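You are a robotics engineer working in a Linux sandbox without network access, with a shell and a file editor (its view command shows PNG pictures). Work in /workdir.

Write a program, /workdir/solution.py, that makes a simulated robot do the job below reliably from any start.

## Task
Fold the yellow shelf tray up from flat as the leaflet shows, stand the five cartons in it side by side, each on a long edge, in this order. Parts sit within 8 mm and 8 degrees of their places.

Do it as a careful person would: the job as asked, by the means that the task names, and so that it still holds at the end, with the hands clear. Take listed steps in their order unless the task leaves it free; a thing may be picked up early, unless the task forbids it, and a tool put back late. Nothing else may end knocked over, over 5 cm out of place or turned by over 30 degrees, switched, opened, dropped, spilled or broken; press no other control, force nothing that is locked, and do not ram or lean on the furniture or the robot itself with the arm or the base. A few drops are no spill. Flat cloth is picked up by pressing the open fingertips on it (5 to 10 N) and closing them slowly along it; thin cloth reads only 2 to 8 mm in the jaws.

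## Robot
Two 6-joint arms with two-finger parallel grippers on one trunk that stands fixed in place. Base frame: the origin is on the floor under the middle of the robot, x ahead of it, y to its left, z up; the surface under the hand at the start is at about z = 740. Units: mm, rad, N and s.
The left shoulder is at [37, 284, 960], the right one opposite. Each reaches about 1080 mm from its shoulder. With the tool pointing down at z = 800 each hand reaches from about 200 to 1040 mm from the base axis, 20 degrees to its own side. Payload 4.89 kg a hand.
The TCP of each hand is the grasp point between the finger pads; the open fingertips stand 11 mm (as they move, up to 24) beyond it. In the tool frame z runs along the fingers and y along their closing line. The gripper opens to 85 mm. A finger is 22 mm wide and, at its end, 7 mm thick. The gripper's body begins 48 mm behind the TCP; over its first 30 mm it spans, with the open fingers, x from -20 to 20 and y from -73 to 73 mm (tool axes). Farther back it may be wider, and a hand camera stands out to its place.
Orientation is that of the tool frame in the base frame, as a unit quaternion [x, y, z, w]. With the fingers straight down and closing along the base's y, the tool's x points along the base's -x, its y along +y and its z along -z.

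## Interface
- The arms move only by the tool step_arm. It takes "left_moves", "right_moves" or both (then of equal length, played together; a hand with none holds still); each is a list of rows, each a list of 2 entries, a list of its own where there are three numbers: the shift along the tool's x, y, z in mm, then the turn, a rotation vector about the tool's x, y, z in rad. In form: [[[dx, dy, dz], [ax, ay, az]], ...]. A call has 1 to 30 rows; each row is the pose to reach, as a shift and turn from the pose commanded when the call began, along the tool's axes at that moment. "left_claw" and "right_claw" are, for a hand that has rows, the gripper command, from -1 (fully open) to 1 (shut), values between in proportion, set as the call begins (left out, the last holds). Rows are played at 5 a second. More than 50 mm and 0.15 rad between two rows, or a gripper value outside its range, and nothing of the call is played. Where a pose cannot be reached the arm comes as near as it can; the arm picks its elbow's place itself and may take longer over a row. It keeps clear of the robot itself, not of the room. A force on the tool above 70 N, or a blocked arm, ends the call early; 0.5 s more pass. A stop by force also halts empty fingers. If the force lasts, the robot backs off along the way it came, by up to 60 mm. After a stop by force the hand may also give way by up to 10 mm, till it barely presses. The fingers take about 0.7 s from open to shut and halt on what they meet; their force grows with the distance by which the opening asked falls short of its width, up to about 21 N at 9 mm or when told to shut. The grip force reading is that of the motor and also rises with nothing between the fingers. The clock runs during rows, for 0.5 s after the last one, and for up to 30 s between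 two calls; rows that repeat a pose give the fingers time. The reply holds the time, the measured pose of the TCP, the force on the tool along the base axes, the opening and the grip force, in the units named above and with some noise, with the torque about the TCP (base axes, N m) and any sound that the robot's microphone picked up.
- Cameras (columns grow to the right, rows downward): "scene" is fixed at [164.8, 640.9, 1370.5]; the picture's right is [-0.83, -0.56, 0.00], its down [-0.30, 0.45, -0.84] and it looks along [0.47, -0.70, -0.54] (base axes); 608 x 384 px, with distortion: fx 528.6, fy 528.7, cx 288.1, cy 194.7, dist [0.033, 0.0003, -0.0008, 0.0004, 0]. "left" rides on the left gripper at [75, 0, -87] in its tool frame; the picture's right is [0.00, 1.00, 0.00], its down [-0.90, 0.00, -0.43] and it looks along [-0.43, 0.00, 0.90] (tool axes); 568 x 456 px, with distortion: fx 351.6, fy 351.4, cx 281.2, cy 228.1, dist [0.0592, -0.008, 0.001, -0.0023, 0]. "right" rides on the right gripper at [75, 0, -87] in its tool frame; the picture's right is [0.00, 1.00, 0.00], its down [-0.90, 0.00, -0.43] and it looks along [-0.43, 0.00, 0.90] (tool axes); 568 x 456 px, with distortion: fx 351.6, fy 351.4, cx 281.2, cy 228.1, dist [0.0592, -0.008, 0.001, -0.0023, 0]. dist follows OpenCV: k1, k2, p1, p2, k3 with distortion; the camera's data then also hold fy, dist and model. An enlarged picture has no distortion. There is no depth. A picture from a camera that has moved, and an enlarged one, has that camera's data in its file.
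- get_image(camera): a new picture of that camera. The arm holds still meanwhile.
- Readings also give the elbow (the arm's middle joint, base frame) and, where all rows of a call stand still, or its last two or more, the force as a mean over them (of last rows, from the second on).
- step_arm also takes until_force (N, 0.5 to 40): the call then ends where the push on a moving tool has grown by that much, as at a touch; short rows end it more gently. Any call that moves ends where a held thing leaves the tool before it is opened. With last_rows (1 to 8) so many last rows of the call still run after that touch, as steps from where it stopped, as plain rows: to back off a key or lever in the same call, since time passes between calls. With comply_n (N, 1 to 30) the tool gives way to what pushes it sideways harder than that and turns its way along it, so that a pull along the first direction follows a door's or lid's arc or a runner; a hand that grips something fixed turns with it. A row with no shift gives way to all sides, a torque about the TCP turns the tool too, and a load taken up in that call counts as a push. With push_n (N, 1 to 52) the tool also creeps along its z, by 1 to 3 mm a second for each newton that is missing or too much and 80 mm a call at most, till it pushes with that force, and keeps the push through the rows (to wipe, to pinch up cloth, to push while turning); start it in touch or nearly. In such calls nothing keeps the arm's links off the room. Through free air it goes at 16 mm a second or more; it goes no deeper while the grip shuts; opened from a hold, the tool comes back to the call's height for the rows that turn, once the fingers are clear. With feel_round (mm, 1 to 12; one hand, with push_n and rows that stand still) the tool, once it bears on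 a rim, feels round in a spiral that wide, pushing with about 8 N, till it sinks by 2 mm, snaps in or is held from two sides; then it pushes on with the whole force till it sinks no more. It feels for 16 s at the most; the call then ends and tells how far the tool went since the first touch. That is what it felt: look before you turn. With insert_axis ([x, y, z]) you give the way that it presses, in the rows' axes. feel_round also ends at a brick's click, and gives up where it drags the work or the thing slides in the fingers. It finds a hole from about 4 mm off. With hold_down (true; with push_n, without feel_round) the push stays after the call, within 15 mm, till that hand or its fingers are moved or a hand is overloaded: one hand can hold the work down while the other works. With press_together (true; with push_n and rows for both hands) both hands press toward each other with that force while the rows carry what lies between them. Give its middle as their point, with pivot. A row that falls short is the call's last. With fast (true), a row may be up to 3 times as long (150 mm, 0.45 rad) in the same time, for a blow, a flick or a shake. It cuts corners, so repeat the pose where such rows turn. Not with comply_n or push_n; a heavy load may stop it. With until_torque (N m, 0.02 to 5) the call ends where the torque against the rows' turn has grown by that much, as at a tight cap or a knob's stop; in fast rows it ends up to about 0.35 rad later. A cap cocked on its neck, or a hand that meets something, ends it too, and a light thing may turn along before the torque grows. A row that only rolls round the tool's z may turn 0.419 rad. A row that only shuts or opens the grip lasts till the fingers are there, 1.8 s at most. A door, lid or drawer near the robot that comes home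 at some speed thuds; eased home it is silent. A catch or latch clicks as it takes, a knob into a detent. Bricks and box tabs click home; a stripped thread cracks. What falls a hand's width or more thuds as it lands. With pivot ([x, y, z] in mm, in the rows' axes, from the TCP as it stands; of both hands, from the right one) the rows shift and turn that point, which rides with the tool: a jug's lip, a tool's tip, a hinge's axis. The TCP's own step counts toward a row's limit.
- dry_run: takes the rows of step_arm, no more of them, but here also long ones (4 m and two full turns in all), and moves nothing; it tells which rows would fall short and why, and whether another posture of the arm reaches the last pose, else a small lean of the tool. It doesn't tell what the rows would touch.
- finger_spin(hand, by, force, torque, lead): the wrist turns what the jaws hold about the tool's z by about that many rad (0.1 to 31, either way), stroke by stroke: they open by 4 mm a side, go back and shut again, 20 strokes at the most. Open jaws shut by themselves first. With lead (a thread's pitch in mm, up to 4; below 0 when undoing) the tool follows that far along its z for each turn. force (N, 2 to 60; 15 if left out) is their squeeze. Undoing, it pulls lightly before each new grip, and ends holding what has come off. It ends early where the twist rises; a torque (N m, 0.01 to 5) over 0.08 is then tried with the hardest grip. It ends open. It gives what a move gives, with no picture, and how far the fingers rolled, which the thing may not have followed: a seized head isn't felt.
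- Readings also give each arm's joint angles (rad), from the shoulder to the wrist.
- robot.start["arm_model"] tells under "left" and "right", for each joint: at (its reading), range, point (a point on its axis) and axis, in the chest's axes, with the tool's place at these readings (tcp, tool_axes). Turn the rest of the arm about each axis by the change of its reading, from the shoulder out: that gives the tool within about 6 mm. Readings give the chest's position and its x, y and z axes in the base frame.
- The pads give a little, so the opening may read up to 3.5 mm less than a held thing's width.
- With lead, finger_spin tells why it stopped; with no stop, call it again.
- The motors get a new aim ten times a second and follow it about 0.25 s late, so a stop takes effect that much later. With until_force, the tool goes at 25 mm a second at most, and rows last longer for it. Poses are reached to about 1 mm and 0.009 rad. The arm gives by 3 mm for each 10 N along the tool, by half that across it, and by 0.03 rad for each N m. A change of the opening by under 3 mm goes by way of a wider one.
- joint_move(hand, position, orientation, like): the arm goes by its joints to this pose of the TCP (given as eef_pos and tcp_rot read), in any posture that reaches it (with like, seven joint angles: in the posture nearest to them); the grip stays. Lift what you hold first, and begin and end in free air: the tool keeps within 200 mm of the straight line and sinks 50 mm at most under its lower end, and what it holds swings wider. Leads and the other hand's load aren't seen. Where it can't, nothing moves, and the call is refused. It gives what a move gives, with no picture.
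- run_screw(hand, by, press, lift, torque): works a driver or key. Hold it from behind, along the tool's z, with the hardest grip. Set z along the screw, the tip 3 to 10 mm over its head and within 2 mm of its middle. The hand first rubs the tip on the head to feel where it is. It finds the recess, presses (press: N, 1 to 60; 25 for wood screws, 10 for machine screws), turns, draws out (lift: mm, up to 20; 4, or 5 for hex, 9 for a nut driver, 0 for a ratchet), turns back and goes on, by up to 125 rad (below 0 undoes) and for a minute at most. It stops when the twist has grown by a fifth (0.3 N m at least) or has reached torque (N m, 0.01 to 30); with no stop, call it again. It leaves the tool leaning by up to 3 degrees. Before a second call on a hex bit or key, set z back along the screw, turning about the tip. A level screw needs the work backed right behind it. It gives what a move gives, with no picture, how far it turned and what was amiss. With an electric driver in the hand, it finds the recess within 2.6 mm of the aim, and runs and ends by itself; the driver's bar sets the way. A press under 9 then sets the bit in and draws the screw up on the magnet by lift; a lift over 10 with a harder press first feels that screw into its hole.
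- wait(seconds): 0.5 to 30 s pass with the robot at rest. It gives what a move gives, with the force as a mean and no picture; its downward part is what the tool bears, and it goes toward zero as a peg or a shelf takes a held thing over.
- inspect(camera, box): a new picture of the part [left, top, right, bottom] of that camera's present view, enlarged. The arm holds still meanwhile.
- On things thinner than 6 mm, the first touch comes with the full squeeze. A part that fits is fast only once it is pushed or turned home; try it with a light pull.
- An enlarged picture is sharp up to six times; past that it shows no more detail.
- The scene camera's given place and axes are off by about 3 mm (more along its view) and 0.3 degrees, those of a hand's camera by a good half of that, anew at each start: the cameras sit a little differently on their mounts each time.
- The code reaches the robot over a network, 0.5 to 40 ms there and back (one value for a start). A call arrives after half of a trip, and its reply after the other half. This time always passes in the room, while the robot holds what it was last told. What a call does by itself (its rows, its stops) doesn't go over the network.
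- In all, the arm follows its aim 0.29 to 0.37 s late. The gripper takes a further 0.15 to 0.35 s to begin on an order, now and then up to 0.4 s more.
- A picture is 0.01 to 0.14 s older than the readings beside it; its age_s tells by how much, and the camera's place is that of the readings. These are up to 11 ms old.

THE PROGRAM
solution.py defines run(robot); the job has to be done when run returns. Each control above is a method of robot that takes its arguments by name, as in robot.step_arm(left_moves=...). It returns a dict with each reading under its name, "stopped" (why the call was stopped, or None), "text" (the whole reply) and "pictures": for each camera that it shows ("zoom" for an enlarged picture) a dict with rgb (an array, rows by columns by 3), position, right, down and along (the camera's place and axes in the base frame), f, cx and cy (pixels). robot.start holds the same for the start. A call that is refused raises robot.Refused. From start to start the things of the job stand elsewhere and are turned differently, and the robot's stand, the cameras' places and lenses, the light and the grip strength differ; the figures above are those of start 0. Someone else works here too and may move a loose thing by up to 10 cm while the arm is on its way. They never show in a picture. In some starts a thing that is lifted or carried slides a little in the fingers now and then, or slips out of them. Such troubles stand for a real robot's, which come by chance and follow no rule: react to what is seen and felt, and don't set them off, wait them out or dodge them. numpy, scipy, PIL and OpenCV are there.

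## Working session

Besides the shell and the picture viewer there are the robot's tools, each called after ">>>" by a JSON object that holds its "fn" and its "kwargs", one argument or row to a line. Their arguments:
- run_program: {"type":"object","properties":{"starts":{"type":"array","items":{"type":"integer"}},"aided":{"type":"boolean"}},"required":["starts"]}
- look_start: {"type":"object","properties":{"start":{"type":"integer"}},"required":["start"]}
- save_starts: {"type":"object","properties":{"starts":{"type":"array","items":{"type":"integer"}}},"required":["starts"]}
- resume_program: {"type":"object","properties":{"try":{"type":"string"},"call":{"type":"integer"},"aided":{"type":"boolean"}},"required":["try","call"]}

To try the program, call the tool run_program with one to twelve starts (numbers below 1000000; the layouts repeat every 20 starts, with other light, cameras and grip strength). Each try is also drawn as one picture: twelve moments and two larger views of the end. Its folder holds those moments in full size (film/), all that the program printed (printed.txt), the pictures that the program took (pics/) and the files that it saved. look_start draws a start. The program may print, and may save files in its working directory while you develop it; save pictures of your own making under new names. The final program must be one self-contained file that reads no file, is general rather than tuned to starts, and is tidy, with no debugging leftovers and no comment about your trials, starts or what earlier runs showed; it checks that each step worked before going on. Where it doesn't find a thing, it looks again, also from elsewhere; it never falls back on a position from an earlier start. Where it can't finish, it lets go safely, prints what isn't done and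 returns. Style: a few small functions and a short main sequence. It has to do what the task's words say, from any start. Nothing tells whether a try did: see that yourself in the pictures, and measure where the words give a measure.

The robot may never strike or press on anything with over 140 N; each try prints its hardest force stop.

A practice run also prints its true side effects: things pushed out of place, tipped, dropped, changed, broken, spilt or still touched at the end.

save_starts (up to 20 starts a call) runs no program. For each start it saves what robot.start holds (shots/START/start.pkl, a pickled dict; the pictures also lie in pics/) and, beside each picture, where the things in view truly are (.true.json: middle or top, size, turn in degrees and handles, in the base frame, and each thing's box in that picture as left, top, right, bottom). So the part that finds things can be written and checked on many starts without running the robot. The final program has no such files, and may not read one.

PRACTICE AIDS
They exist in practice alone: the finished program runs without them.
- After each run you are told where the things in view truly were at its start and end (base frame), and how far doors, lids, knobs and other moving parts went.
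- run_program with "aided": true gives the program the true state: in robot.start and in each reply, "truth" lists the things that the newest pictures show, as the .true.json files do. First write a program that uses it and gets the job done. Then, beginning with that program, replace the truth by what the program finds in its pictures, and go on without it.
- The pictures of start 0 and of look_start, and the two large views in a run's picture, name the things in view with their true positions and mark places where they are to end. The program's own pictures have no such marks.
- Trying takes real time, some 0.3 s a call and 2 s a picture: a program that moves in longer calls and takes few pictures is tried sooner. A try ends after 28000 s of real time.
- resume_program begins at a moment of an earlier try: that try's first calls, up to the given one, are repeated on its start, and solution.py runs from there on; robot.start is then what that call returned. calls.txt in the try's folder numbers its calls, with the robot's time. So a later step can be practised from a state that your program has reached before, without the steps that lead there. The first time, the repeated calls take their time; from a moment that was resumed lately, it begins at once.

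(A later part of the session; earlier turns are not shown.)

```bash
cd /workdir; ls; ls dev src; wc -l src/*; cat src/e_load.py
```

```text
dev
pics
runs
shots
solution.py
src
start0
dev:
aid.py
both.py
c1.py
coll.py
dry.py
e1.py
e2.py
e3.py
e4.py
e5.py
e6.py
e7.py
e8.py
e9.py
geo.py
grip.py
lay.py
ld.py
leaf.json
lib.py
mk.sh
o.png
plan1.py
prog.py
sheet.py
sheet0.png
sheet1.png
src_old1
stub.py
t1.py
t2.py
t3.py
tab.py
x0.py
x1.py
x2.py
x3.py
x4.py

src:
a_base.py
b_see.py
c_plan.py
d_fold.py
e_load.py
f_main.py
  200 src/a_base.py
  330 src/b_see.py
  111 src/c_plan.py
  167 src/d_fold.py
  103 src/e_load.py
  124 src/f_main.py
 1035 total


# ---------------------------------------------------------------- loading

GRIP = tips(10, 0, -GRIP_DEPTH, 0, THICK)  # the tool in the carton's frame; the camera just sees the band


class Held:
    """A carton in the hand, whose print shows how it has slid since it was gripped."""

    def __init__(self, view):
        self.origin = refine_carton(view, view.tool @ inv(GRIP), 5, 0.4)[0]
        x, y, _ = apply(GRIP @ inv(view.tool) @ self.origin, (50, 0, 0))  # its best seen part; the pads set its yaw
        self.gripped = self.pose = inv(GRIP) @ shift(x - 50, y)
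        self.misses = 0  # how often it has met the tray's rim
        self.prints = {blur: self.top_print(view, self.pose, blur) for blur in (4, 1)}

    @staticmethod
    def top_print(view, pose, blur):
        x, y = np.meshgrid(np.arange(-35, 92, 0.5), np.arange(-8, 8.1, 0.5))
        patch = np.log(view.sample(view.rgb, apply(view.tool @ pose, np.dstack([x, y, 0 * x])))[..., 0] + 10)
        patch = np.tanh(8 * (cv2.GaussianBlur(patch, (0, 0), blur) - cv2.GaussianBlur(patch, (0, 0), 4 + 2 * blur)))
        return patch / norm(patch)

    def update(self, view):
        """Find the carton's pose in the tool's frame anew."""
        slid = lambda v: self.gripped @ shift(40 + v[0], v[1] / 4, v[2]) @ turn("y", v[3]) @ shift(-40)
        unlike = lambda v, blur: -np.sum(self.top_print(view, slid(v), blur) * self.prints[blur])
        guesses = itertools.product(range(-15, 16, 3), [0], range(-18, 10, 3), range(-15, 16, 3))
        values = min(guesses, key=lambda v: unlike(v, 4))
        for blur in self.prints:
            simplex = values + blur * np.eye(5, 4)
            values = minimize(unlike, values, (blur,), "Nelder-Mead", options=dict(initial_simplex=simplex, xatol=0.02)).x
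        if unlike(values, 1) > -0.5:
            raise Trouble("the carton hangs askew in the hand")
        self.pose = slid(values)


def pick_carton(arms, end, carton):
    arms.travel(end, shift(z=GRIP_DEPTH + 20) @ carton @ GRIP, jaws=42)
    carton, match = refine_carton(arms.view(end), carton, 9, 0.7)
    if match < MATCH:
        raise Trouble("the carton is not where it was")
    arms.move(end, [shift(z=GRIP_DEPTH + 6) @ carton @ GRIP])
    if not arms.move(end, [carton @ GRIP], step=5, until_force=5):
        raise Trouble("a finger met the carton's top")
    arms.grip(end, THICK - 4, THICK + 3, "carton")
    arms.carton = Held(arms.view(end))
    arms.nudge(end, (0, 0, 35), step=12)


def sight(arms, tray, end):
    """Hold the carton beside the tray, and measure both in one picture."""
    arms.travel(end, tray.pose @ shift(30, 125, CLEAR + TALL) @ inv(arms.carton.pose))
    view, bare = arms.view(end), copy.copy(tray)
    arms.carton.update(view)
    for carton in [view.tool @ arms.carton.pose] + [tray.slot(number) for number in range(tray.cartons)]:
        view.free &= ~view.draw(carton, box_faces(2.5))
    bare.cartons = 0
    fit_tray(view, bare)
    if misfit(view, bare) > 0.08 or np.any(np.abs(bare.place - tray.place) > (12, 12, 5)):
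        raise Trouble("the tray is not where it was")
    tray.place = bare.place


def stand_carton(arms, tray, end):
    """Lower the carton beside the others, slide its foot up to them and let it settle.

    It leans away to leave room for the finger, but so little that it rights itself. The last
    one has no such room: it finds its gap by sliding first, and sinks the rest of the way."""
    sight(arms, tray, end)
    carton, last = arms.carton, tray.cartons == 4
    along, lean = (0, 2.5, -2.5, 5, -5)[carton.misses % 5], 7 if tray.cartons and not last else 0

    def at(aside, rise):
        foot = shift(0, THICK / 2, -TALL)
        return tray.slot(tray.cartons) @ shift(along, aside, rise) @ foot @ turn("x", -lean) @ inv(carton.pose @ foot)

    arms.move(end, [at(10, CLEAR), at(10, RIM + 12)], step=20)
    carton.update(arms.view(end))
    rise = finger_reach(THICK) - carton.pose[2, 3] + 3 if last else 2
    if last:
        arms.move(end, [at(10, RIM + 6), at(-5, RIM + 6), at(-4, RIM + 6)], step=3)
    arms.move(end, [at(-4 if last else 10, rise)], step=4, until_force=4)
    carton.update(arms.view(end))
    feet = apply(arms.measured(end) @ carton.pose, [(s * LONG / 2, 0, -TALL) for s in SIGNS])
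    if feet[:, 2].max() > TABLE + FLOOR + rise + 8:
        carton.misses += 1
        raise Trouble("the carton did not go down into the tray")
    if not last:
        for way in (-14, 1.5):
            arms.nudge(end, way * tray.pose[:3, 1], step=3)
    arms.stay(end, 5, jaws=THICK + 4)
    tray.cartons += 1
    arms.move(end, [arms.aim[end] @ shift(z=-height) for height in (25, 50)], step=8)


def put_back(arms, end):
    """Stand the carton in its comb again."""
    goal = arms.carton.origin @ inv(arms.carton.pose)
    arms.travel(end, shift(z=40) @ goal)
    arms.move(end, [goal], step=4, until_force=4)
    arms.stay(end, jaws=THICK + 12)
```

```bash
cd /workdir; cat src/a_base.py src/f_main.py; cat dev/mk.sh
```

```text
"""Fold the yellow shelf tray and stand the five cartons in it.

Lengths are in mm and angles in degrees; poses are 4 x 4 matrices. In the tray's frame u runs
along the tray to the robot's left, v across it toward the robot and z up from the table.
`end` is +1 for the left end (and the left hand), -1 for the right; `side` is +1 for the near
long wall, -1 for the far one.
"""
import copy
import itertools
import re

import cv2
import numpy as np
from numpy.linalg import inv, norm
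from scipy.optimize import minimize
from scipy.spatial.transform import Rotation

TABLE = 740.0
HAND = {1: "left", -1: "right"}
SIGNS = (1, -1)
LONG, THICK, TALL, BAND = 198.0, 21.0, 109.0, 14.0  # a carton, and its orange band
COMB_TOP = 115.0  # height of a carton that stands in its comb
FLOOR, RIM, INSIDE = 1.6, 54.0, 54.2  # the tray's floor, its rim, half its inner width
GRIP_DEPTH = 20.0
LIFT = 45.0  # the tray is carried this high, above the combs
CLEAR = 135.0  # fingertips at this height pass over everything on the table
MATCH = 0.08  # the least fit of a carton to a picture that counts


class Trouble(Exception):
    """A step did not go as it should."""


# ---------------------------------------------------------------- geometry

def shift(x=0.0, y=0.0, z=0.0):
    pose = np.eye(4)
    pose[:3, 3] = x, y, z
    return pose


def turn(axis, angle):
    pose, (i, j) = np.eye(4), {"x": (1, 2), "y": (2, 0), "z": (0, 1)}[axis]
    pose[i, i] = pose[j, j] = cos(angle)
    pose[j, i], pose[i, j] = sin(angle), -sin(angle)
    return pose


def sin(angle):
    return np.sin(np.radians(angle))


def cos(angle):
    return np.cos(np.radians(angle))


def on_table(x, y, yaw):
    return shift(x, y, TABLE) @ turn("z", yaw)


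def heading(pose):
    return np.degrees(np.arctan2(pose[1, 0], pose[0, 0])) % 360


def apply(pose, points):
    return np.asarray(points, float) @ pose[:3, :3].T + pose[:3, 3]


def finger_reach(jaws):
    """How far the fingertips stand beyond the TCP at this opening."""
    return np.sqrt(57.5 ** 2 - (jaws / 2 - 5.7) ** 2) - 33.2


def tips(u, v, z, facing=90, jaws=0, lean=0):
    """Tool pose with the fingertips' middle at (u, v, z) and the camera out toward `facing`."""
    return (shift(u, v, z) @ turn("y", lean) @ turn("z", facing) @ turn("x", 180)
            @ shift(z=-finger_reach(jaws)))


def toward(end):
    return 90 - 90 * end


def row(origin, pose):
    step = inv(origin) @ pose
    return [step[:3, 3], Rotation.from_matrix(step[:3, :3]).as_rotvec()]


def subdivide(pose, waypoints, step):
    poses = []
    for goal in waypoints:
        slide, spin = row(pose, goal)
        count = int(max(norm(slide) / step, norm(spin) / 0.13)) + 1
        for part in np.arange(1, count + 1) / count:
            between = shift(*slide * part)
            between[:3, :3] = Rotation.from_rotvec(spin * part).as_matrix()
            poses.append(pose @ between)
        pose = goal
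    return poses


# ---------------------------------------------------------------- the arms

class Arms:
    """Absolute moves on top of the robot's relative rows."""

    def __init__(self, robot):
        self.robot, self.reply, self.clicks = robot, robot.start, 0
        self.aim = {end: self.measured(end) for end in SIGNS}
        self.home = {end: on_table(620, 340 * end, 180) for end in SIGNS}
        self.holding, self.carton = {end: None for end in SIGNS}, None

    def call(self, control, **arguments):
        try:
            reply = getattr(self.robot, control)(**arguments)
        except self.robot.Refused as refusal:
            raise Trouble(f"the robot refused a call ({refusal})") from None
        self.reply = {**self.reply, **reply}
        self.clicks += reply["text"].count("click")

    def measured(self, end):
        pose = shift(*self.reply[HAND[end] + "_eef_pos"])
        pose[:3, :3] = Rotation.from_quat(self.reply[HAND[end] + "_tcp_rot"]).as_matrix()
        return pose

    def opening(self, end):
        return self.reply[HAND[end] + "_grip_width"]

    def move(self, end, waypoints, jaws=None, step=40, slack=15, **options):
        """Go through the waypoints; False if the touch asked for by until_force came first."""
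        if jaws is not None:
            options[HAND[end] + "_claw"], self.holding[end] = 1 - jaws / 42.5, None
        poses = subdivide(self.aim[end], waypoints, step)
        while poses:
            part = poses[:30]
            options[HAND[end] + "_moves"] = [[r.tolist() for r in row(self.aim[end], pose)] for pose in part]
            self.call("step_arm", **options)
            stop = self.reply["stopped"] or ""
            short = norm(self.measured(end)[:3, 3] - part[-1][:3, 3])
            self.aim[end] = self.measured(end) if stop or short > 15 or "push_n" in options else part[-1]
            if self.holding[end] and ("left the tool" in stop or self.opening(end) < 0.5):
                thing, self.holding[end] = self.holding[end], None
                raise Trouble(f"the {thing} slipped out of the {HAND[end]} hand")
            if "as was asked" in stop:
                return False
            if "left the tool" in stop:
                played = re.search(r"row (\d+)", stop)
                poses = subdivide(self.aim[end], poses[int(played[1]) - 1 if played else len(part):], step)
            elif stop or (short > slack and "push_n" not in options):
                raise Trouble(f"a move of the {HAND[end]} hand ended early ({stop or 'it fell short'})")
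            else:
                poses = poses[30:]
        return True

    def stay(self, end, rows=4, **options):
        return self.move(end, [self.aim[end]] * rows, **options)

    def nudge(self, end, offset, **options):
        return self.move(end, [shift(*offset) @ self.aim[end]], **options)

    def grip(self, end, least, most, thing):
        self.stay(end, jaws=0)
        if not least < self.opening(end) < most:
            raise Trouble(f"the {HAND[end]} hand missed the {thing}")
        self.holding[end] = thing

    def back_off(self, end, offset=(0, 0, 50)):
        """Leave a pressing contact, after which only the measured pose is known."""
        self.move(end, [shift(*offset) @ self.aim[end]] * 2, step=25, slack=40)
        self.aim[end] = self.measured(end)

    def travel(self, end, goal, jaws=None, slack=15):
        """Rise, cross over (never spinning the camera past the far side) and come down to goal."""
        level = TABLE + CLEAR + finger_reach(0) + (TALL - GRIP_DEPTH) * bool(self.holding[end])
        start, over = (shift(z=max(0, level - pose[2, 3])) @ pose for pose in (self.aim[end], goal))
        if start[2, 3] > self.aim[end][2, 3] + 1:
            self.move(end, [start], slack=40)
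        path = [over, goal]
        if abs(heading(start) - heading(over)) > 150:
            middle = (start[:3, 3] + over[:3, 3]) / 2
            path.insert(0, shift(*middle) @ turn("z", (heading(start) + heading(over)) / 2) @ turn("x", 180))
        self.move(end, path, jaws, slack=slack)

    def view(self, end):
        """Take a picture once the hand has come to rest; the next move starts from there."""
        self.call("wait", seconds=0.6)
        self.call("get_image", camera=HAND[end])
        self.aim[end] = self.measured(end)
        return View(self.reply["pictures"][HAND[end]], self.aim[end], self.opening(end))

    def hover(self, end, place, height, facing=0):
        """Hold the hand where its camera has a place in full view, clear of the fingers."""
        goal = place @ tips(22 * cos(facing), 22 * sin(facing), height, facing, 85)
        slide, spin = row(self.aim[end], goal)
        if norm(slide) > 4 or norm(spin) > 0.03:
            self.travel(end, goal, None if self.holding[end] else 85, slack=150)

    def park(self, end):
        """Wait above this hand's cartons."""
        self.hover(end, self.home[end], 370)


# ---------------------------------------------------------------- the job

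def look_around(arms, tray, bench):
    bench.leaflet = survey(arms, tray)
    find_tray(arms, tray)
    bench.look(arms, tray)
    bench.front = min([apply(tray.pose, tray.outline()[:, :3])[:, 0].min()] + [c[0, 3] - 90 for c in bench.cartons]) + 15


def next_bend(tray, panel, angle, first, most):
    """How far to bend a panel: a little more each time that it sprang back too far."""
    again = panel in tray.bends and angle > 60
    tray.bends[panel] = min(most, tray.bends[panel] + (92 - angle) / 0.6) if again else first
    return tray.bends[panel]


def raise_wall(arms, tray, bench, standing):
    """Stand up one more long wall, the roomier one first."""
    sides = [side for side in SIGNS if tray.walls[side] < 86]
    if len(sides) == 2 - standing:
        bench.look(arms, tray)
        side = max(sides, key=lambda side: (tray.walls[side] > 45, bench.clearance(wall_room(side), tray.place)[0]))
        make_room(arms, tray, bench, wall_room(side))
        fold_wall(arms, tray, side, next_bend(tray, side, tray.walls[side], 156, 166))
        find_tray(arms, tray)
        if tray.walls[side] < 86:
            raise Trouble("the long wall has sprung back")


def turn_ears(arms, tray, bench, end):
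    bench.look(arms, tray)
    make_room(arms, tray, bench, ear_room(end))
    ears = {side: tray.ears[end, side] for side in SIGNS}
    fold_ears(arms, tray, end, {side: next_bend(tray, (end, side), angle, 134, 150) for side, angle in ears.items()
                                if angle < 78 or (end, side) not in tray.bends})
    find_tray(arms, tray)
    if min(tray.ears[end, side] for side in SIGNS) < 78 or min(tray.walls.values()) < 84:
        raise Trouble("an ear or its wall has sprung back")


def close_end(arms, tray, bench):
    """Fold and lock one more end wall, the roomier one first."""
    bench.look(arms, tray)
    end = max((end for end in SIGNS if not tray.tabs[end]),
              key=lambda end: (end in tray.loose_ends, bench.clearance(end_room(end), tray.place)[0]))
    make_room(arms, tray, bench, end_room(end))
    fold_end(arms, tray, end)
    find_tray(arms, tray)
    if arms.clicks == tray.tabs[-end] or tray.ends[end][0] < 72:
        raise Trouble("the end wall has not locked")
    tray.tabs[end], tray.ends[end] = arms.clicks - tray.tabs[-end], [90, 180]
    tray.loose_ends.clear()
    if all(tray.tabs.values()):
        tray.walls, tray.loose_walls = {side: 90 for side in SIGNS}, set()


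def load_carton(arms, tray, bench, standing):
    """Stand one more carton in the tray."""
    if tray.cartons == standing:
        if not any(arms.holding.values()):
            found = find_cartons(arms, tray)
            end = 1 if found[1] else -1
            if not found[end]:
                raise Trouble("no carton stands in a comb")
            pick_carton(arms, end, min(found[end], key=lambda carton: norm(carton[:2, 3] - tray.place[:2])))
        end = 1 if arms.holding[1] else -1
        arms.park(-end)
        stand_carton(arms, tray, end)
    if not stack_stands(find_tray(arms, tray), tray):
        raise Trouble("the cartons do not stand side by side in the tray")


def withdraw(arms):
    """Raise both hands, the higher one first; only a carton stays in the jaws."""
    for end in sorted(SIGNS, key=lambda end: -arms.aim[end][2, 3]):
        if arms.holding[end] == "tray":
            arms.nudge(end, (0, 0, -LIFT), step=5, until_force=2)
        if arms.holding[end] != "carton" and 1 < arms.opening(end) < 30:
            arms.stay(end, jaws=arms.opening(end) + 8, slack=40)
        arms.back_off(end)
        arms.park(end)


def persist(arms, tray, bench, step, *arguments):
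    """Do a step; after a trouble raise the hands, look at the tray again and try anew."""
    for attempt in range(6):
        try:
            if attempt:
                withdraw(arms)
            if attempt and tray.place is not None:
                find_tray(arms, tray)
            step(arms, tray, bench, *arguments)
            return True
        except Trouble as trouble:
            print(f"Trouble: {trouble}.")
    return False


def let_go(arms):
    """Leave both hands empty and clear of everything."""
    try:
        for end in SIGNS:
            if arms.holding[end] == "carton":
                put_back(arms, end)
        withdraw(arms)
    except Trouble as trouble:
        print(f"Not done: clearing the hands ({trouble}).")


STEPS = {"finding the things": (look_around,),
         "the first long wall": (raise_wall, 0), "the second long wall": (raise_wall, 1),
         "the left ears": (turn_ears, 1), "the right ears": (turn_ears, -1),
         "the first end wall": (close_end,), "the second end wall": (close_end,),
         **{f"carton {number + 1}": (load_carton, number) for number in range(5)}}


def run(robot):
    arms, tray, bench, to_do = Arms(robot), Tray(), Bench(), list(STEPS)
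    while to_do and persist(arms, tray, bench, *STEPS[to_do[0]]):
        to_do.pop(0)
    let_go(arms)
    print(f"Not done: {', '.join(to_do)}." if to_do else "The tray is folded and holds the five cartons.")
#!/bin/sh
cd /workdir
cat src/a_base.py src/b_see.py src/c_plan.py src/d_fold.py src/e_load.py src/f_main.py > dev/prog.py
if [ "$1" = final ]; then cp dev/prog.py solution.py; exit; fi
(cat dev/prog.py; echo; echo 'Rot=Rotation'; echo 'def unit(v): return np.asarray(v,float)/norm(v)'; cat dev/coll.py dev/aid.py "$@") > solution.py
```

```bash
cd /workdir; cat src/b_see.py
```

```text
# ---------------------------------------------------------------- seeing

class View:
    """A hand camera's picture, undistorted, doubled in size and sorted into colours."""

    def __init__(self, picture, tool, jaws):
        lens = np.array([[picture["f"], 0, picture["cx"]], [0, picture.get("fy", picture["f"]), picture["cy"]], [0, 0, 1]])
        large = np.array([[2, 0, 0.5], [0, 2, 0.5], [0, 0, 1]]) @ lens
        size = 2 * picture["rgb"].shape[1], 2 * picture["rgb"].shape[0]
        maps = cv2.initUndistortRectifyMap(lens, np.array(picture.get("dist", [0.0] * 5)), None, large, size, cv2.CV_32F)
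        rgb = cv2.remap(np.float32(picture["rgb"]), *maps, cv2.INTER_LINEAR, borderMode=cv2.BORDER_REPLICATE)
        self.rgb, self.tool, self.eye = cv2.GaussianBlur(rgb, (0, 0), 1.2), tool, np.array(picture["position"])
        self.matrix = large @ np.array([picture["right"], picture["down"], picture["along"]])
        tip = self.project(apply(tool, [(14, s * max(jaws / 2 - 4, 0), finger_reach(jaws)) for s in SIGNS]))
        self.free = cv2.remap(np.ones(picture["rgb"].shape[:2], np.uint8), *maps, cv2.INTER_NEAREST)
        self.free[[0, -1]] = self.free[:, [0, -1]] = 0
        self.free[int(tip[0, 1]):, :int(tip[1, 0]) + 1] = self.free[int(tip[0, 1]):, int(tip[0, 0]):] = 0
        red, green, blue = np.moveaxis(self.rgb, 2, 0)
        self.warm = np.clip(((red - blue) / (red + blue + 30) - 0.12) / 0.3, 0, 1)
        self.grey = np.percentile(green[(self.warm < 0.1) & (self.free > 0)], 60)
        self.dark, black = (np.clip((limit - green / self.grey) / 0.2, 0, 1) * (1 - self.warm) for limit in (0.75, 0.6))
        self.layers = np.dstack([self.warm, self.dark, green / self.grey, self.free]) * self.free[..., None]
        self.for_tray, self.for_carton = 2 * self.warm + 0.7 * self.dark - 1, 2 * (self.warm + black) - 1

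    def project(self, points):
        rays = (points - self.eye) @ self.matrix.T
        return np.clip(rays[..., :2] / np.maximum(rays[..., 2:], 1), -8000, 8000)

    def draw(self, pose, faces):
        mask = np.zeros(self.free.shape, np.uint8)
        for face in faces:
            cv2.fillPoly(mask, [np.int32(self.project(apply(pose, face)) * 16 + 0.5)], 1, shift=4)
        return mask

    def sample(self, image, points):
        return cv2.remap(image, self.project(points).astype(np.float32), None, cv2.INTER_LINEAR,
                         borderMode=cv2.BORDER_REPLICATE)


def climb(score, start, scales, sizes=(8, 4, 2, 1, 0.5, 0.25)):
    """Pattern search for the values that score highest."""
    best = np.array(start, float)
    record, steps = score(best), [sign * step for step in np.diag(scales) if step.any() for sign in SIGNS]
    for size in sizes:
        before = None
        while before != record:
            before = record
            for step in steps:
                value = score(best + size * step)
                if value > record:
                    best, record = best + size * step, value
    return best


def plan_grid(height, cell=2.5):
    x, y = np.meshgrid(np.arange(200, 1100, cell), np.arange(-700, 700, cell), indexing="ij")
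    return np.dstack([x, y, np.full_like(x, TABLE + height)])


def patches(mask, grid, least):
    """The places (x, y) in each large patch of a mask on the grid, the largest first."""
    mask = cv2.morphologyEx(np.uint8(mask), cv2.MORPH_CLOSE, np.ones((3, 3)))
    _, labels, stats, _ = cv2.connectedComponentsWithStats(cv2.morphologyEx(mask, cv2.MORPH_OPEN, np.ones((5, 5))))
    cell = grid[1, 0, 0] - grid[0, 0, 0]
    return [grid[labels == i][:, :2] for i in np.argsort(-stats[:, 4]) if i and stats[i, 4] * cell ** 2 > least]


class Tray:
    """Where the tray is and how far each of its panels is bent."""

    def __init__(self):
        self.place = None
        self.walls = {side: 0.0 for side in SIGNS}
        self.ears = {(end, side): 0.0 for end in SIGNS for side in SIGNS}
        self.ends = {end: [0.0, 0.0] for end in SIGNS}  # the outer wall, and the inner one against it
        self.tabs = {end: 0 for end in SIGNS}  # how many have clicked home
        self.loose_walls, self.loose_ends = set(), set()  # bent, but not yet locked
        self.bends = {}  # how far each wall and ear has been bent
        self.cartons = 0

    @property
    def pose(self):
        return on_table(*self.place)

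    def slot(self, number):
        """The pose of the carton with this number, counted from the far wall."""
        return self.pose @ shift(0, (THICK + 0.2) * (number + 0.5) - INSIDE, FLOOR + TALL)

    def wall_points(self, side, points, angle):
        """Points (u, distance from the crease, distance inward) of a long wall in the tray's frame."""
        return apply(shift(0, 55, 0.8) @ turn("x", angle), points) * (1, side, 1)

    def ear_points(self, end, side, outline, angle):
        points = [((105.4 + out * cos(angle)) * end, up, out * sin(angle)) for out, up in outline]
        return self.wall_points(side, points, self.walls[side])

    def faces(self):
        faces = [[(107.7 * end, 55 * side, FLOOR) for end, side in ((1, 1), (1, -1), (-1, -1), (-1, 1))]]
        for side, angle in self.walls.items():
            faces.append(self.wall_points(side, [(106, 0, 0), (106, 51.5, 0), (-106, 51.5, 0), (-106, 0, 0)], angle))
        for (end, side), angle in self.ears.items():
            outline = [(0, 2), (47.1, 2), (51.1, 6), (51.1, 34), (26.6, 48.3), (0, 50.3)]
            faces.append(self.ear_points(end, side, outline, angle))
        for end, (outer, inner) in self.ends.items():
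            u, z = 107.7, 0.8
            for length, angle, root, tip in ((52, outer, 55.7, 55.7), (4.9, outer + inner / 2, 55.7, 55.7),
                                             (50, outer + inner, 52.5, 49.7)):
                u2, z2 = u + length * cos(angle), z + length * sin(angle)
                faces.append([(u * end, root, z), (u2 * end, tip, z2), (u2 * end, -tip, z2), (u * end, -root, z)])
                u, z = u2, z2
        return faces

    def outline(self):
        """Points (u, v, z, 0) along the edges of all panels."""
        points = np.vstack([np.linspace(a, b, int(norm(np.subtract(a, b)) / 25) + 1, endpoint=False)
                            for face in self.faces()[1:] for a, b in zip(face, np.roll(face, 1, axis=0))])
        return np.c_[points, np.zeros(len(points))]


def box_faces(margin=0):
    """A carton's top and sides; its frame is in the middle of its top, with x toward the band."""
    ring = [(a * (LONG / 2 + margin), b * (THICK / 2 + margin)) for a, b in ((-1, -1), (-1, 1), (1, 1), (1, -1))]
    sides = [[(*a, 0), (*b, 0), (*b, -TALL), (*a, -TALL)] for a, b in zip(ring, ring[1:] + ring[:1])]
    return [[(*corner, 0) for corner in ring]] + sides


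def silhouettes(view, tray):
    """The pixels that the tray and the cartons in it should cover."""
    stack = view.draw(np.eye(4), [apply(tray.slot(number), face) for number in range(tray.cartons) for face in box_faces()])
    return view.draw(tray.pose, tray.faces()) & ~stack & view.free, stack & view.free


def cover(view, tray):
    """How well the tray, as it is thought to be, explains the picture."""
    return sum(cv2.mean(evidence, mask)[0] * cv2.countNonZero(mask)
               for evidence, mask in zip((view.for_tray, view.for_carton), silhouettes(view, tray)))


def misfit(view, tray):
    """The share of the tray's expected picture in which the table shows instead."""
    mask = cv2.erode(np.bitwise_or(*silhouettes(view, tray)), np.ones((7, 7)))
    table = cv2.morphologyEx(1 - view.warm - view.dark, cv2.MORPH_OPEN, np.ones((9, 9)))
    return cv2.mean(table, mask)[0] if cv2.countNonZero(mask) > 5000 else 1.0


def fit_tray(view, tray, walls=(), ends=()):
    """Fit the tray's place together with the angles of these walls; either may have changed most."""
    def score(values):
        tray.place, wall_angles, end_angles = np.split(values, (3, 3 + len(walls)))
        tray.walls.update(zip(walls, np.clip(wall_angles, 0, 100)))
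        tray.ends.update(zip(ends, np.clip(end_angles.reshape(-1, 2), 0, (90, 180))))
        return cover(view, tray)

    values = np.concatenate([tray.place, [tray.walls[side] for side in walls], *[tray.ends[end] for end in ends]])
    scales, of_place = np.array([1, 1, 0.4] + [3] * (len(values) - 3)), np.arange(len(values)) < 3
    starts = [climb(score, values, scales * of_place, (16, 8, 4, 2))]
    if ends:
        shapes = itertools.product(range(0, 91, 15), range(0, 181, 30))
        starts.append(max((np.r_[values[:-2], shape] for shape in shapes), key=score))
    elif walls:
        starts.append(climb(score, values, scales * ~of_place, (16, 8, 4, 2)))
    score(max((climb(score, start, scales, (4, 2, 1, 0.5, 0.25)) for start in starts), key=score))


def fit_rims(view, tray):
    """Measure the near wall and the ears by their dashed cut edges; an ear that sticks out, by its outline."""
    red = view.rgb[..., 0]
    lines = view.free * (1 - red / (cv2.morphologyEx(red, cv2.MORPH_CLOSE, np.ones((9, 9))) + 1))

    def by_edge(angles, edge):
        darkness = view.sample(lines, apply(tray.pose, [edge(angle) for angle in angles]))
        dashes = np.sqrt(np.abs(darkness[:, 3:] - darkness[:, :-3]))
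        return angles[np.argmax(dashes.mean(axis=1) ** 2 * darkness.mean(axis=1) ** 0.5)]

    def outline(ear, angle):
        tray.ears[ear] = angle
        return cover(view, tray)

    for side in (side for side in tray.loose_walls if tray.walls[side] > 60):
        rim = [(u, 51.5, 0) for u in range(-95, 96)]
        if side == 1:
            tray.walls[side] = by_edge(np.arange(60, 105, 0.5), lambda angle: tray.wall_points(side, rim, angle))
        rim = [(out, np.interp(out, (0, 26.6, 51.1), (50.3, 48.3, 34))) for out in range(5, 50)]
        for ear in ((end, side) for end in SIGNS if end not in tray.loose_ends and not tray.tabs[end]):
            best, angle = max((outline(ear, angle), angle) for angle in range(-60, 31, 3))
            if best < outline(ear, 90) + 300:
                angle = by_edge(np.arange(-10, 106), lambda angle: tray.ear_points(*ear, rim, angle))
            tray.ears[ear] = angle


def find_leaflet(views):
    """The leaflet's foot, as the line x = a + b y behind which nothing may go."""
    grid = plan_grid(0)
    white = np.max([view.sample(view.free * view.rgb.min(axis=2) / view.grey, grid) for view in views], axis=0) > 1.2
    found = patches(white & (grid[..., 0] > 550), grid, 6000)
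    if not found:
        return None
    x, y = np.vstack(found).T
    lines = [(np.percentile(x - slope * y, 0.2), slope) for slope in np.arange(-0.4, 0.4, 0.01)]
    return max(lines, key=lambda line: np.sum(np.abs(x - line[1] * y - line[0] - 4) < 6))


def spot_tray(views, leaflet):
    grid = plan_grid(FLOOR)
    warm = np.max([view.sample(view.free * view.warm, grid) for view in views], axis=0) > 0.5
    found = patches(warm & (grid[..., 0] < leaflet[0] + leaflet[1] * grid[..., 1] + 5), grid, 5000)
    if found:
        (x, y), (a, b), angle = cv2.minAreaRect(np.float32(found[0]))
        return np.array([x, y, (angle + 90 * (a < b)) % 180])


def survey(arms, tray):
    """Look over the table from high up, from one place after another till the tray is found."""
    views = []
    for x in (490, 620, 390):
        for end in SIGNS:
            arms.hover(end, on_table(x, 220 * end, 180), 450)
        views = [arms.view(end) for end in SIGNS if not arms.holding[end]] + views
        leaflet = find_leaflet(views)
        tray.place = spot_tray(views, leaflet) if leaflet else None
        if tray.place is not None:
            return leaflet
    raise Trouble("the tray and its leaflet were not found")


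def find_tray(arms, tray):
    """Measure the tray from straight above; where it is not found there, search the table."""
    for _ in range(5):
        end = 1 if tray.place[1] > 0 else -1
        end = -end if arms.holding[end] else end
        arms.park(-end)
        arms.hover(end, tray.pose, 260, facing=90)
        view, expected, shape = arms.view(end), tray.place, (dict(tray.walls), dict(tray.ends))
        fit_tray(view, tray, tray.loose_walls, tray.loose_ends)
        moved = np.any(np.abs(tray.place - expected) > (12, 12, 6))
        if not moved:
            fit_rims(view, tray)
            if misfit(view, tray) < 0.05 + 0.02 * tray.cartons:
                return view
        if not moved or misfit(view, tray) > 0.2:
            tray.walls, tray.ends = shape
            survey(arms, tray)
    raise Trouble("the tray does not look as it should")


def check_tray(view, tray):
    """Make sure that the tray has not been moved since it was measured."""
    seen = copy.copy(tray)
    fit_tray(view, seen)
    gain = (cover(view, seen) - cover(view, tray)) / (cv2.countNonZero(silhouettes(view, tray)[0]) + 50000)
    if gain > 0.12 and np.any(np.abs(seen.place - tray.place) > (10, 10, 5)):
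        raise Trouble("the tray is not where it was")


def carton_match(view, poses, gap):
    """How well the top of a carton at each pose fits the picture; gap is the slack at its edges."""
    def look(xs, ys):
        points = np.array([(x, y, 0, 1) for x in xs for y in ys])
        return np.moveaxis(view.sample(view.layers, (points @ np.swapaxes(poses, 1, 2))[..., :3]), 2, 0)

    along, across, line = np.linspace(-96, 96, 65), np.linspace(-8, 8, 5), LONG / 2 - BAND
    _, dark, _, seen = look(along[along < line - 3], across)
    match = dark.sum(axis=1) / np.maximum(seen.sum(axis=1), 80)
    band, rest = look([line + gap], across), look([line - gap], across)
    match *= (band[0] * np.clip(band[2] - rest[2], 0, 1)).mean(axis=1) ** 0.5
    for side in SIGNS:
        inner, outer = look(along, [side * (THICK / 2 - gap)]), look(along, [side * (THICK / 2 + gap)])
        seen = inner[3] * outer[3] > 0.99
        match *= np.sum(seen * np.abs(inner[2] - outer[2]) ** 0.5, axis=1) / np.maximum(seen.sum(axis=1), 15)
    return match


def refine_carton(view, pose, reach, gap):
    """Fit the place of an upright carton within reach of a pose; gives the pose and how well it matches."""
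    moved = lambda x, y, yaw: pose @ shift(x, y) @ turn("z", yaw)
    grid = np.array(list(itertools.product(np.linspace(-reach, reach, 15), repeat=3))) * (1, 1, 0.5)
    coarse = carton_match(view, np.array([moved(*values) for values in grid]), 2 * gap)
    values = climb(lambda v: carton_match(view, moved(*v)[None], gap)[0], grid[coarse.argmax()],
                   (gap, gap, gap / 2), (2, 1, 0.5, 0.2))
    return moved(*values), coarse.max()


def stack_stands(view, tray):
    """Whether each carton in the tray shows its dark top and its band where they should be."""
    for slot in range(tray.cartons):
        top, band = (apply(tray.slot(slot), [[(x, y, 0) for x in xs for y in (-4, 0, 4)]])
                     for xs in (range(-90, 78, 4), (90, 92, 94)))
        if view.sample(view.dark, top).mean() < 0.5 or view.sample(view.warm, band).mean() < 0.5:
            return False
    return True


def cartons_in(view, home):
    """The poses of the cartons that stand in a comb near home."""
    grid = plan_grid(COMB_TOP)
    near = norm(grid[..., :2] - home[:2, 3], axis=2) < 330
    warm, dark = np.moveaxis(view.sample(view.layers, grid)[..., :2], 2, 0)
    bands = grid[near & (cv2.erode(warm, np.ones((3, 3))) > 0.5) & (cv2.dilate(dark, np.ones((13, 13))) > 0.5)]
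    poses = []
    for yaw in range(126, 236, 2) if len(bands) else ():
        spine = np.outer(np.linspace(-180, -14, 9), (cos(yaw), sin(yaw), 0))
        _, dark, _, seen = view.sample(view.layers, bands[:30000, None] + spine).sum(axis=1).T
        poses += [shift(*band) @ turn("z", yaw) @ shift((BAND - LONG) / 2) for band in bands[:30000][dark > np.maximum(0.7 * seen, 3)]]
    poses, found = np.reshape(poses, (-1, 4, 4)), []
    match = np.concatenate([carton_match(view, poses[i:i + 5000], 2.5) for i in range(0, len(poses), 5000)] + [[]])
    while len(poses) and match.max() > MATCH / 2:
        pose, quality = refine_carton(view, poses[match.argmax()], 6, 1.2)
        if quality > MATCH:
            found.append(pose)
        offsets = apply(inv(poses[match.argmax()]), poses[:, :3, 3])
        apart = (np.abs(offsets[:, 1]) > 38) | (np.abs(offsets[:, 0]) > LONG)
        poses, match = poses[apart], match[apart]
    return found


def find_cartons(arms, tray):
    """The cartons that still stand in each hand's comb, sought from one place after another."""
    found, homes = {end: [] for end in SIGNS}, dict(arms.home)
    for ahead, aside in ((0, 0), (-110, 0), (-210, 0), (130, 0), (0, 130), (-170, 130), (0, -110)):
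        for end in SIGNS:
            centre, part = (arms.home[end], 0.25) if found[end] else (homes[end], 1)
            arms.hover(end, shift(part * ahead, part * aside * end) @ centre, 370)
            seen = [pose for pose in cartons_in(arms.view(end), centre) if norm(pose[:2, 3] - tray.place[:2]) > 100]
            if seen and len(seen) >= len(found[end]):
                found[end], arms.home[end] = seen, on_table(*np.mean(seen, axis=0)[:2, 3], 180)
        if len(found[1]) + len(found[-1]) + tray.cartons >= 5:
            break
    return found
```

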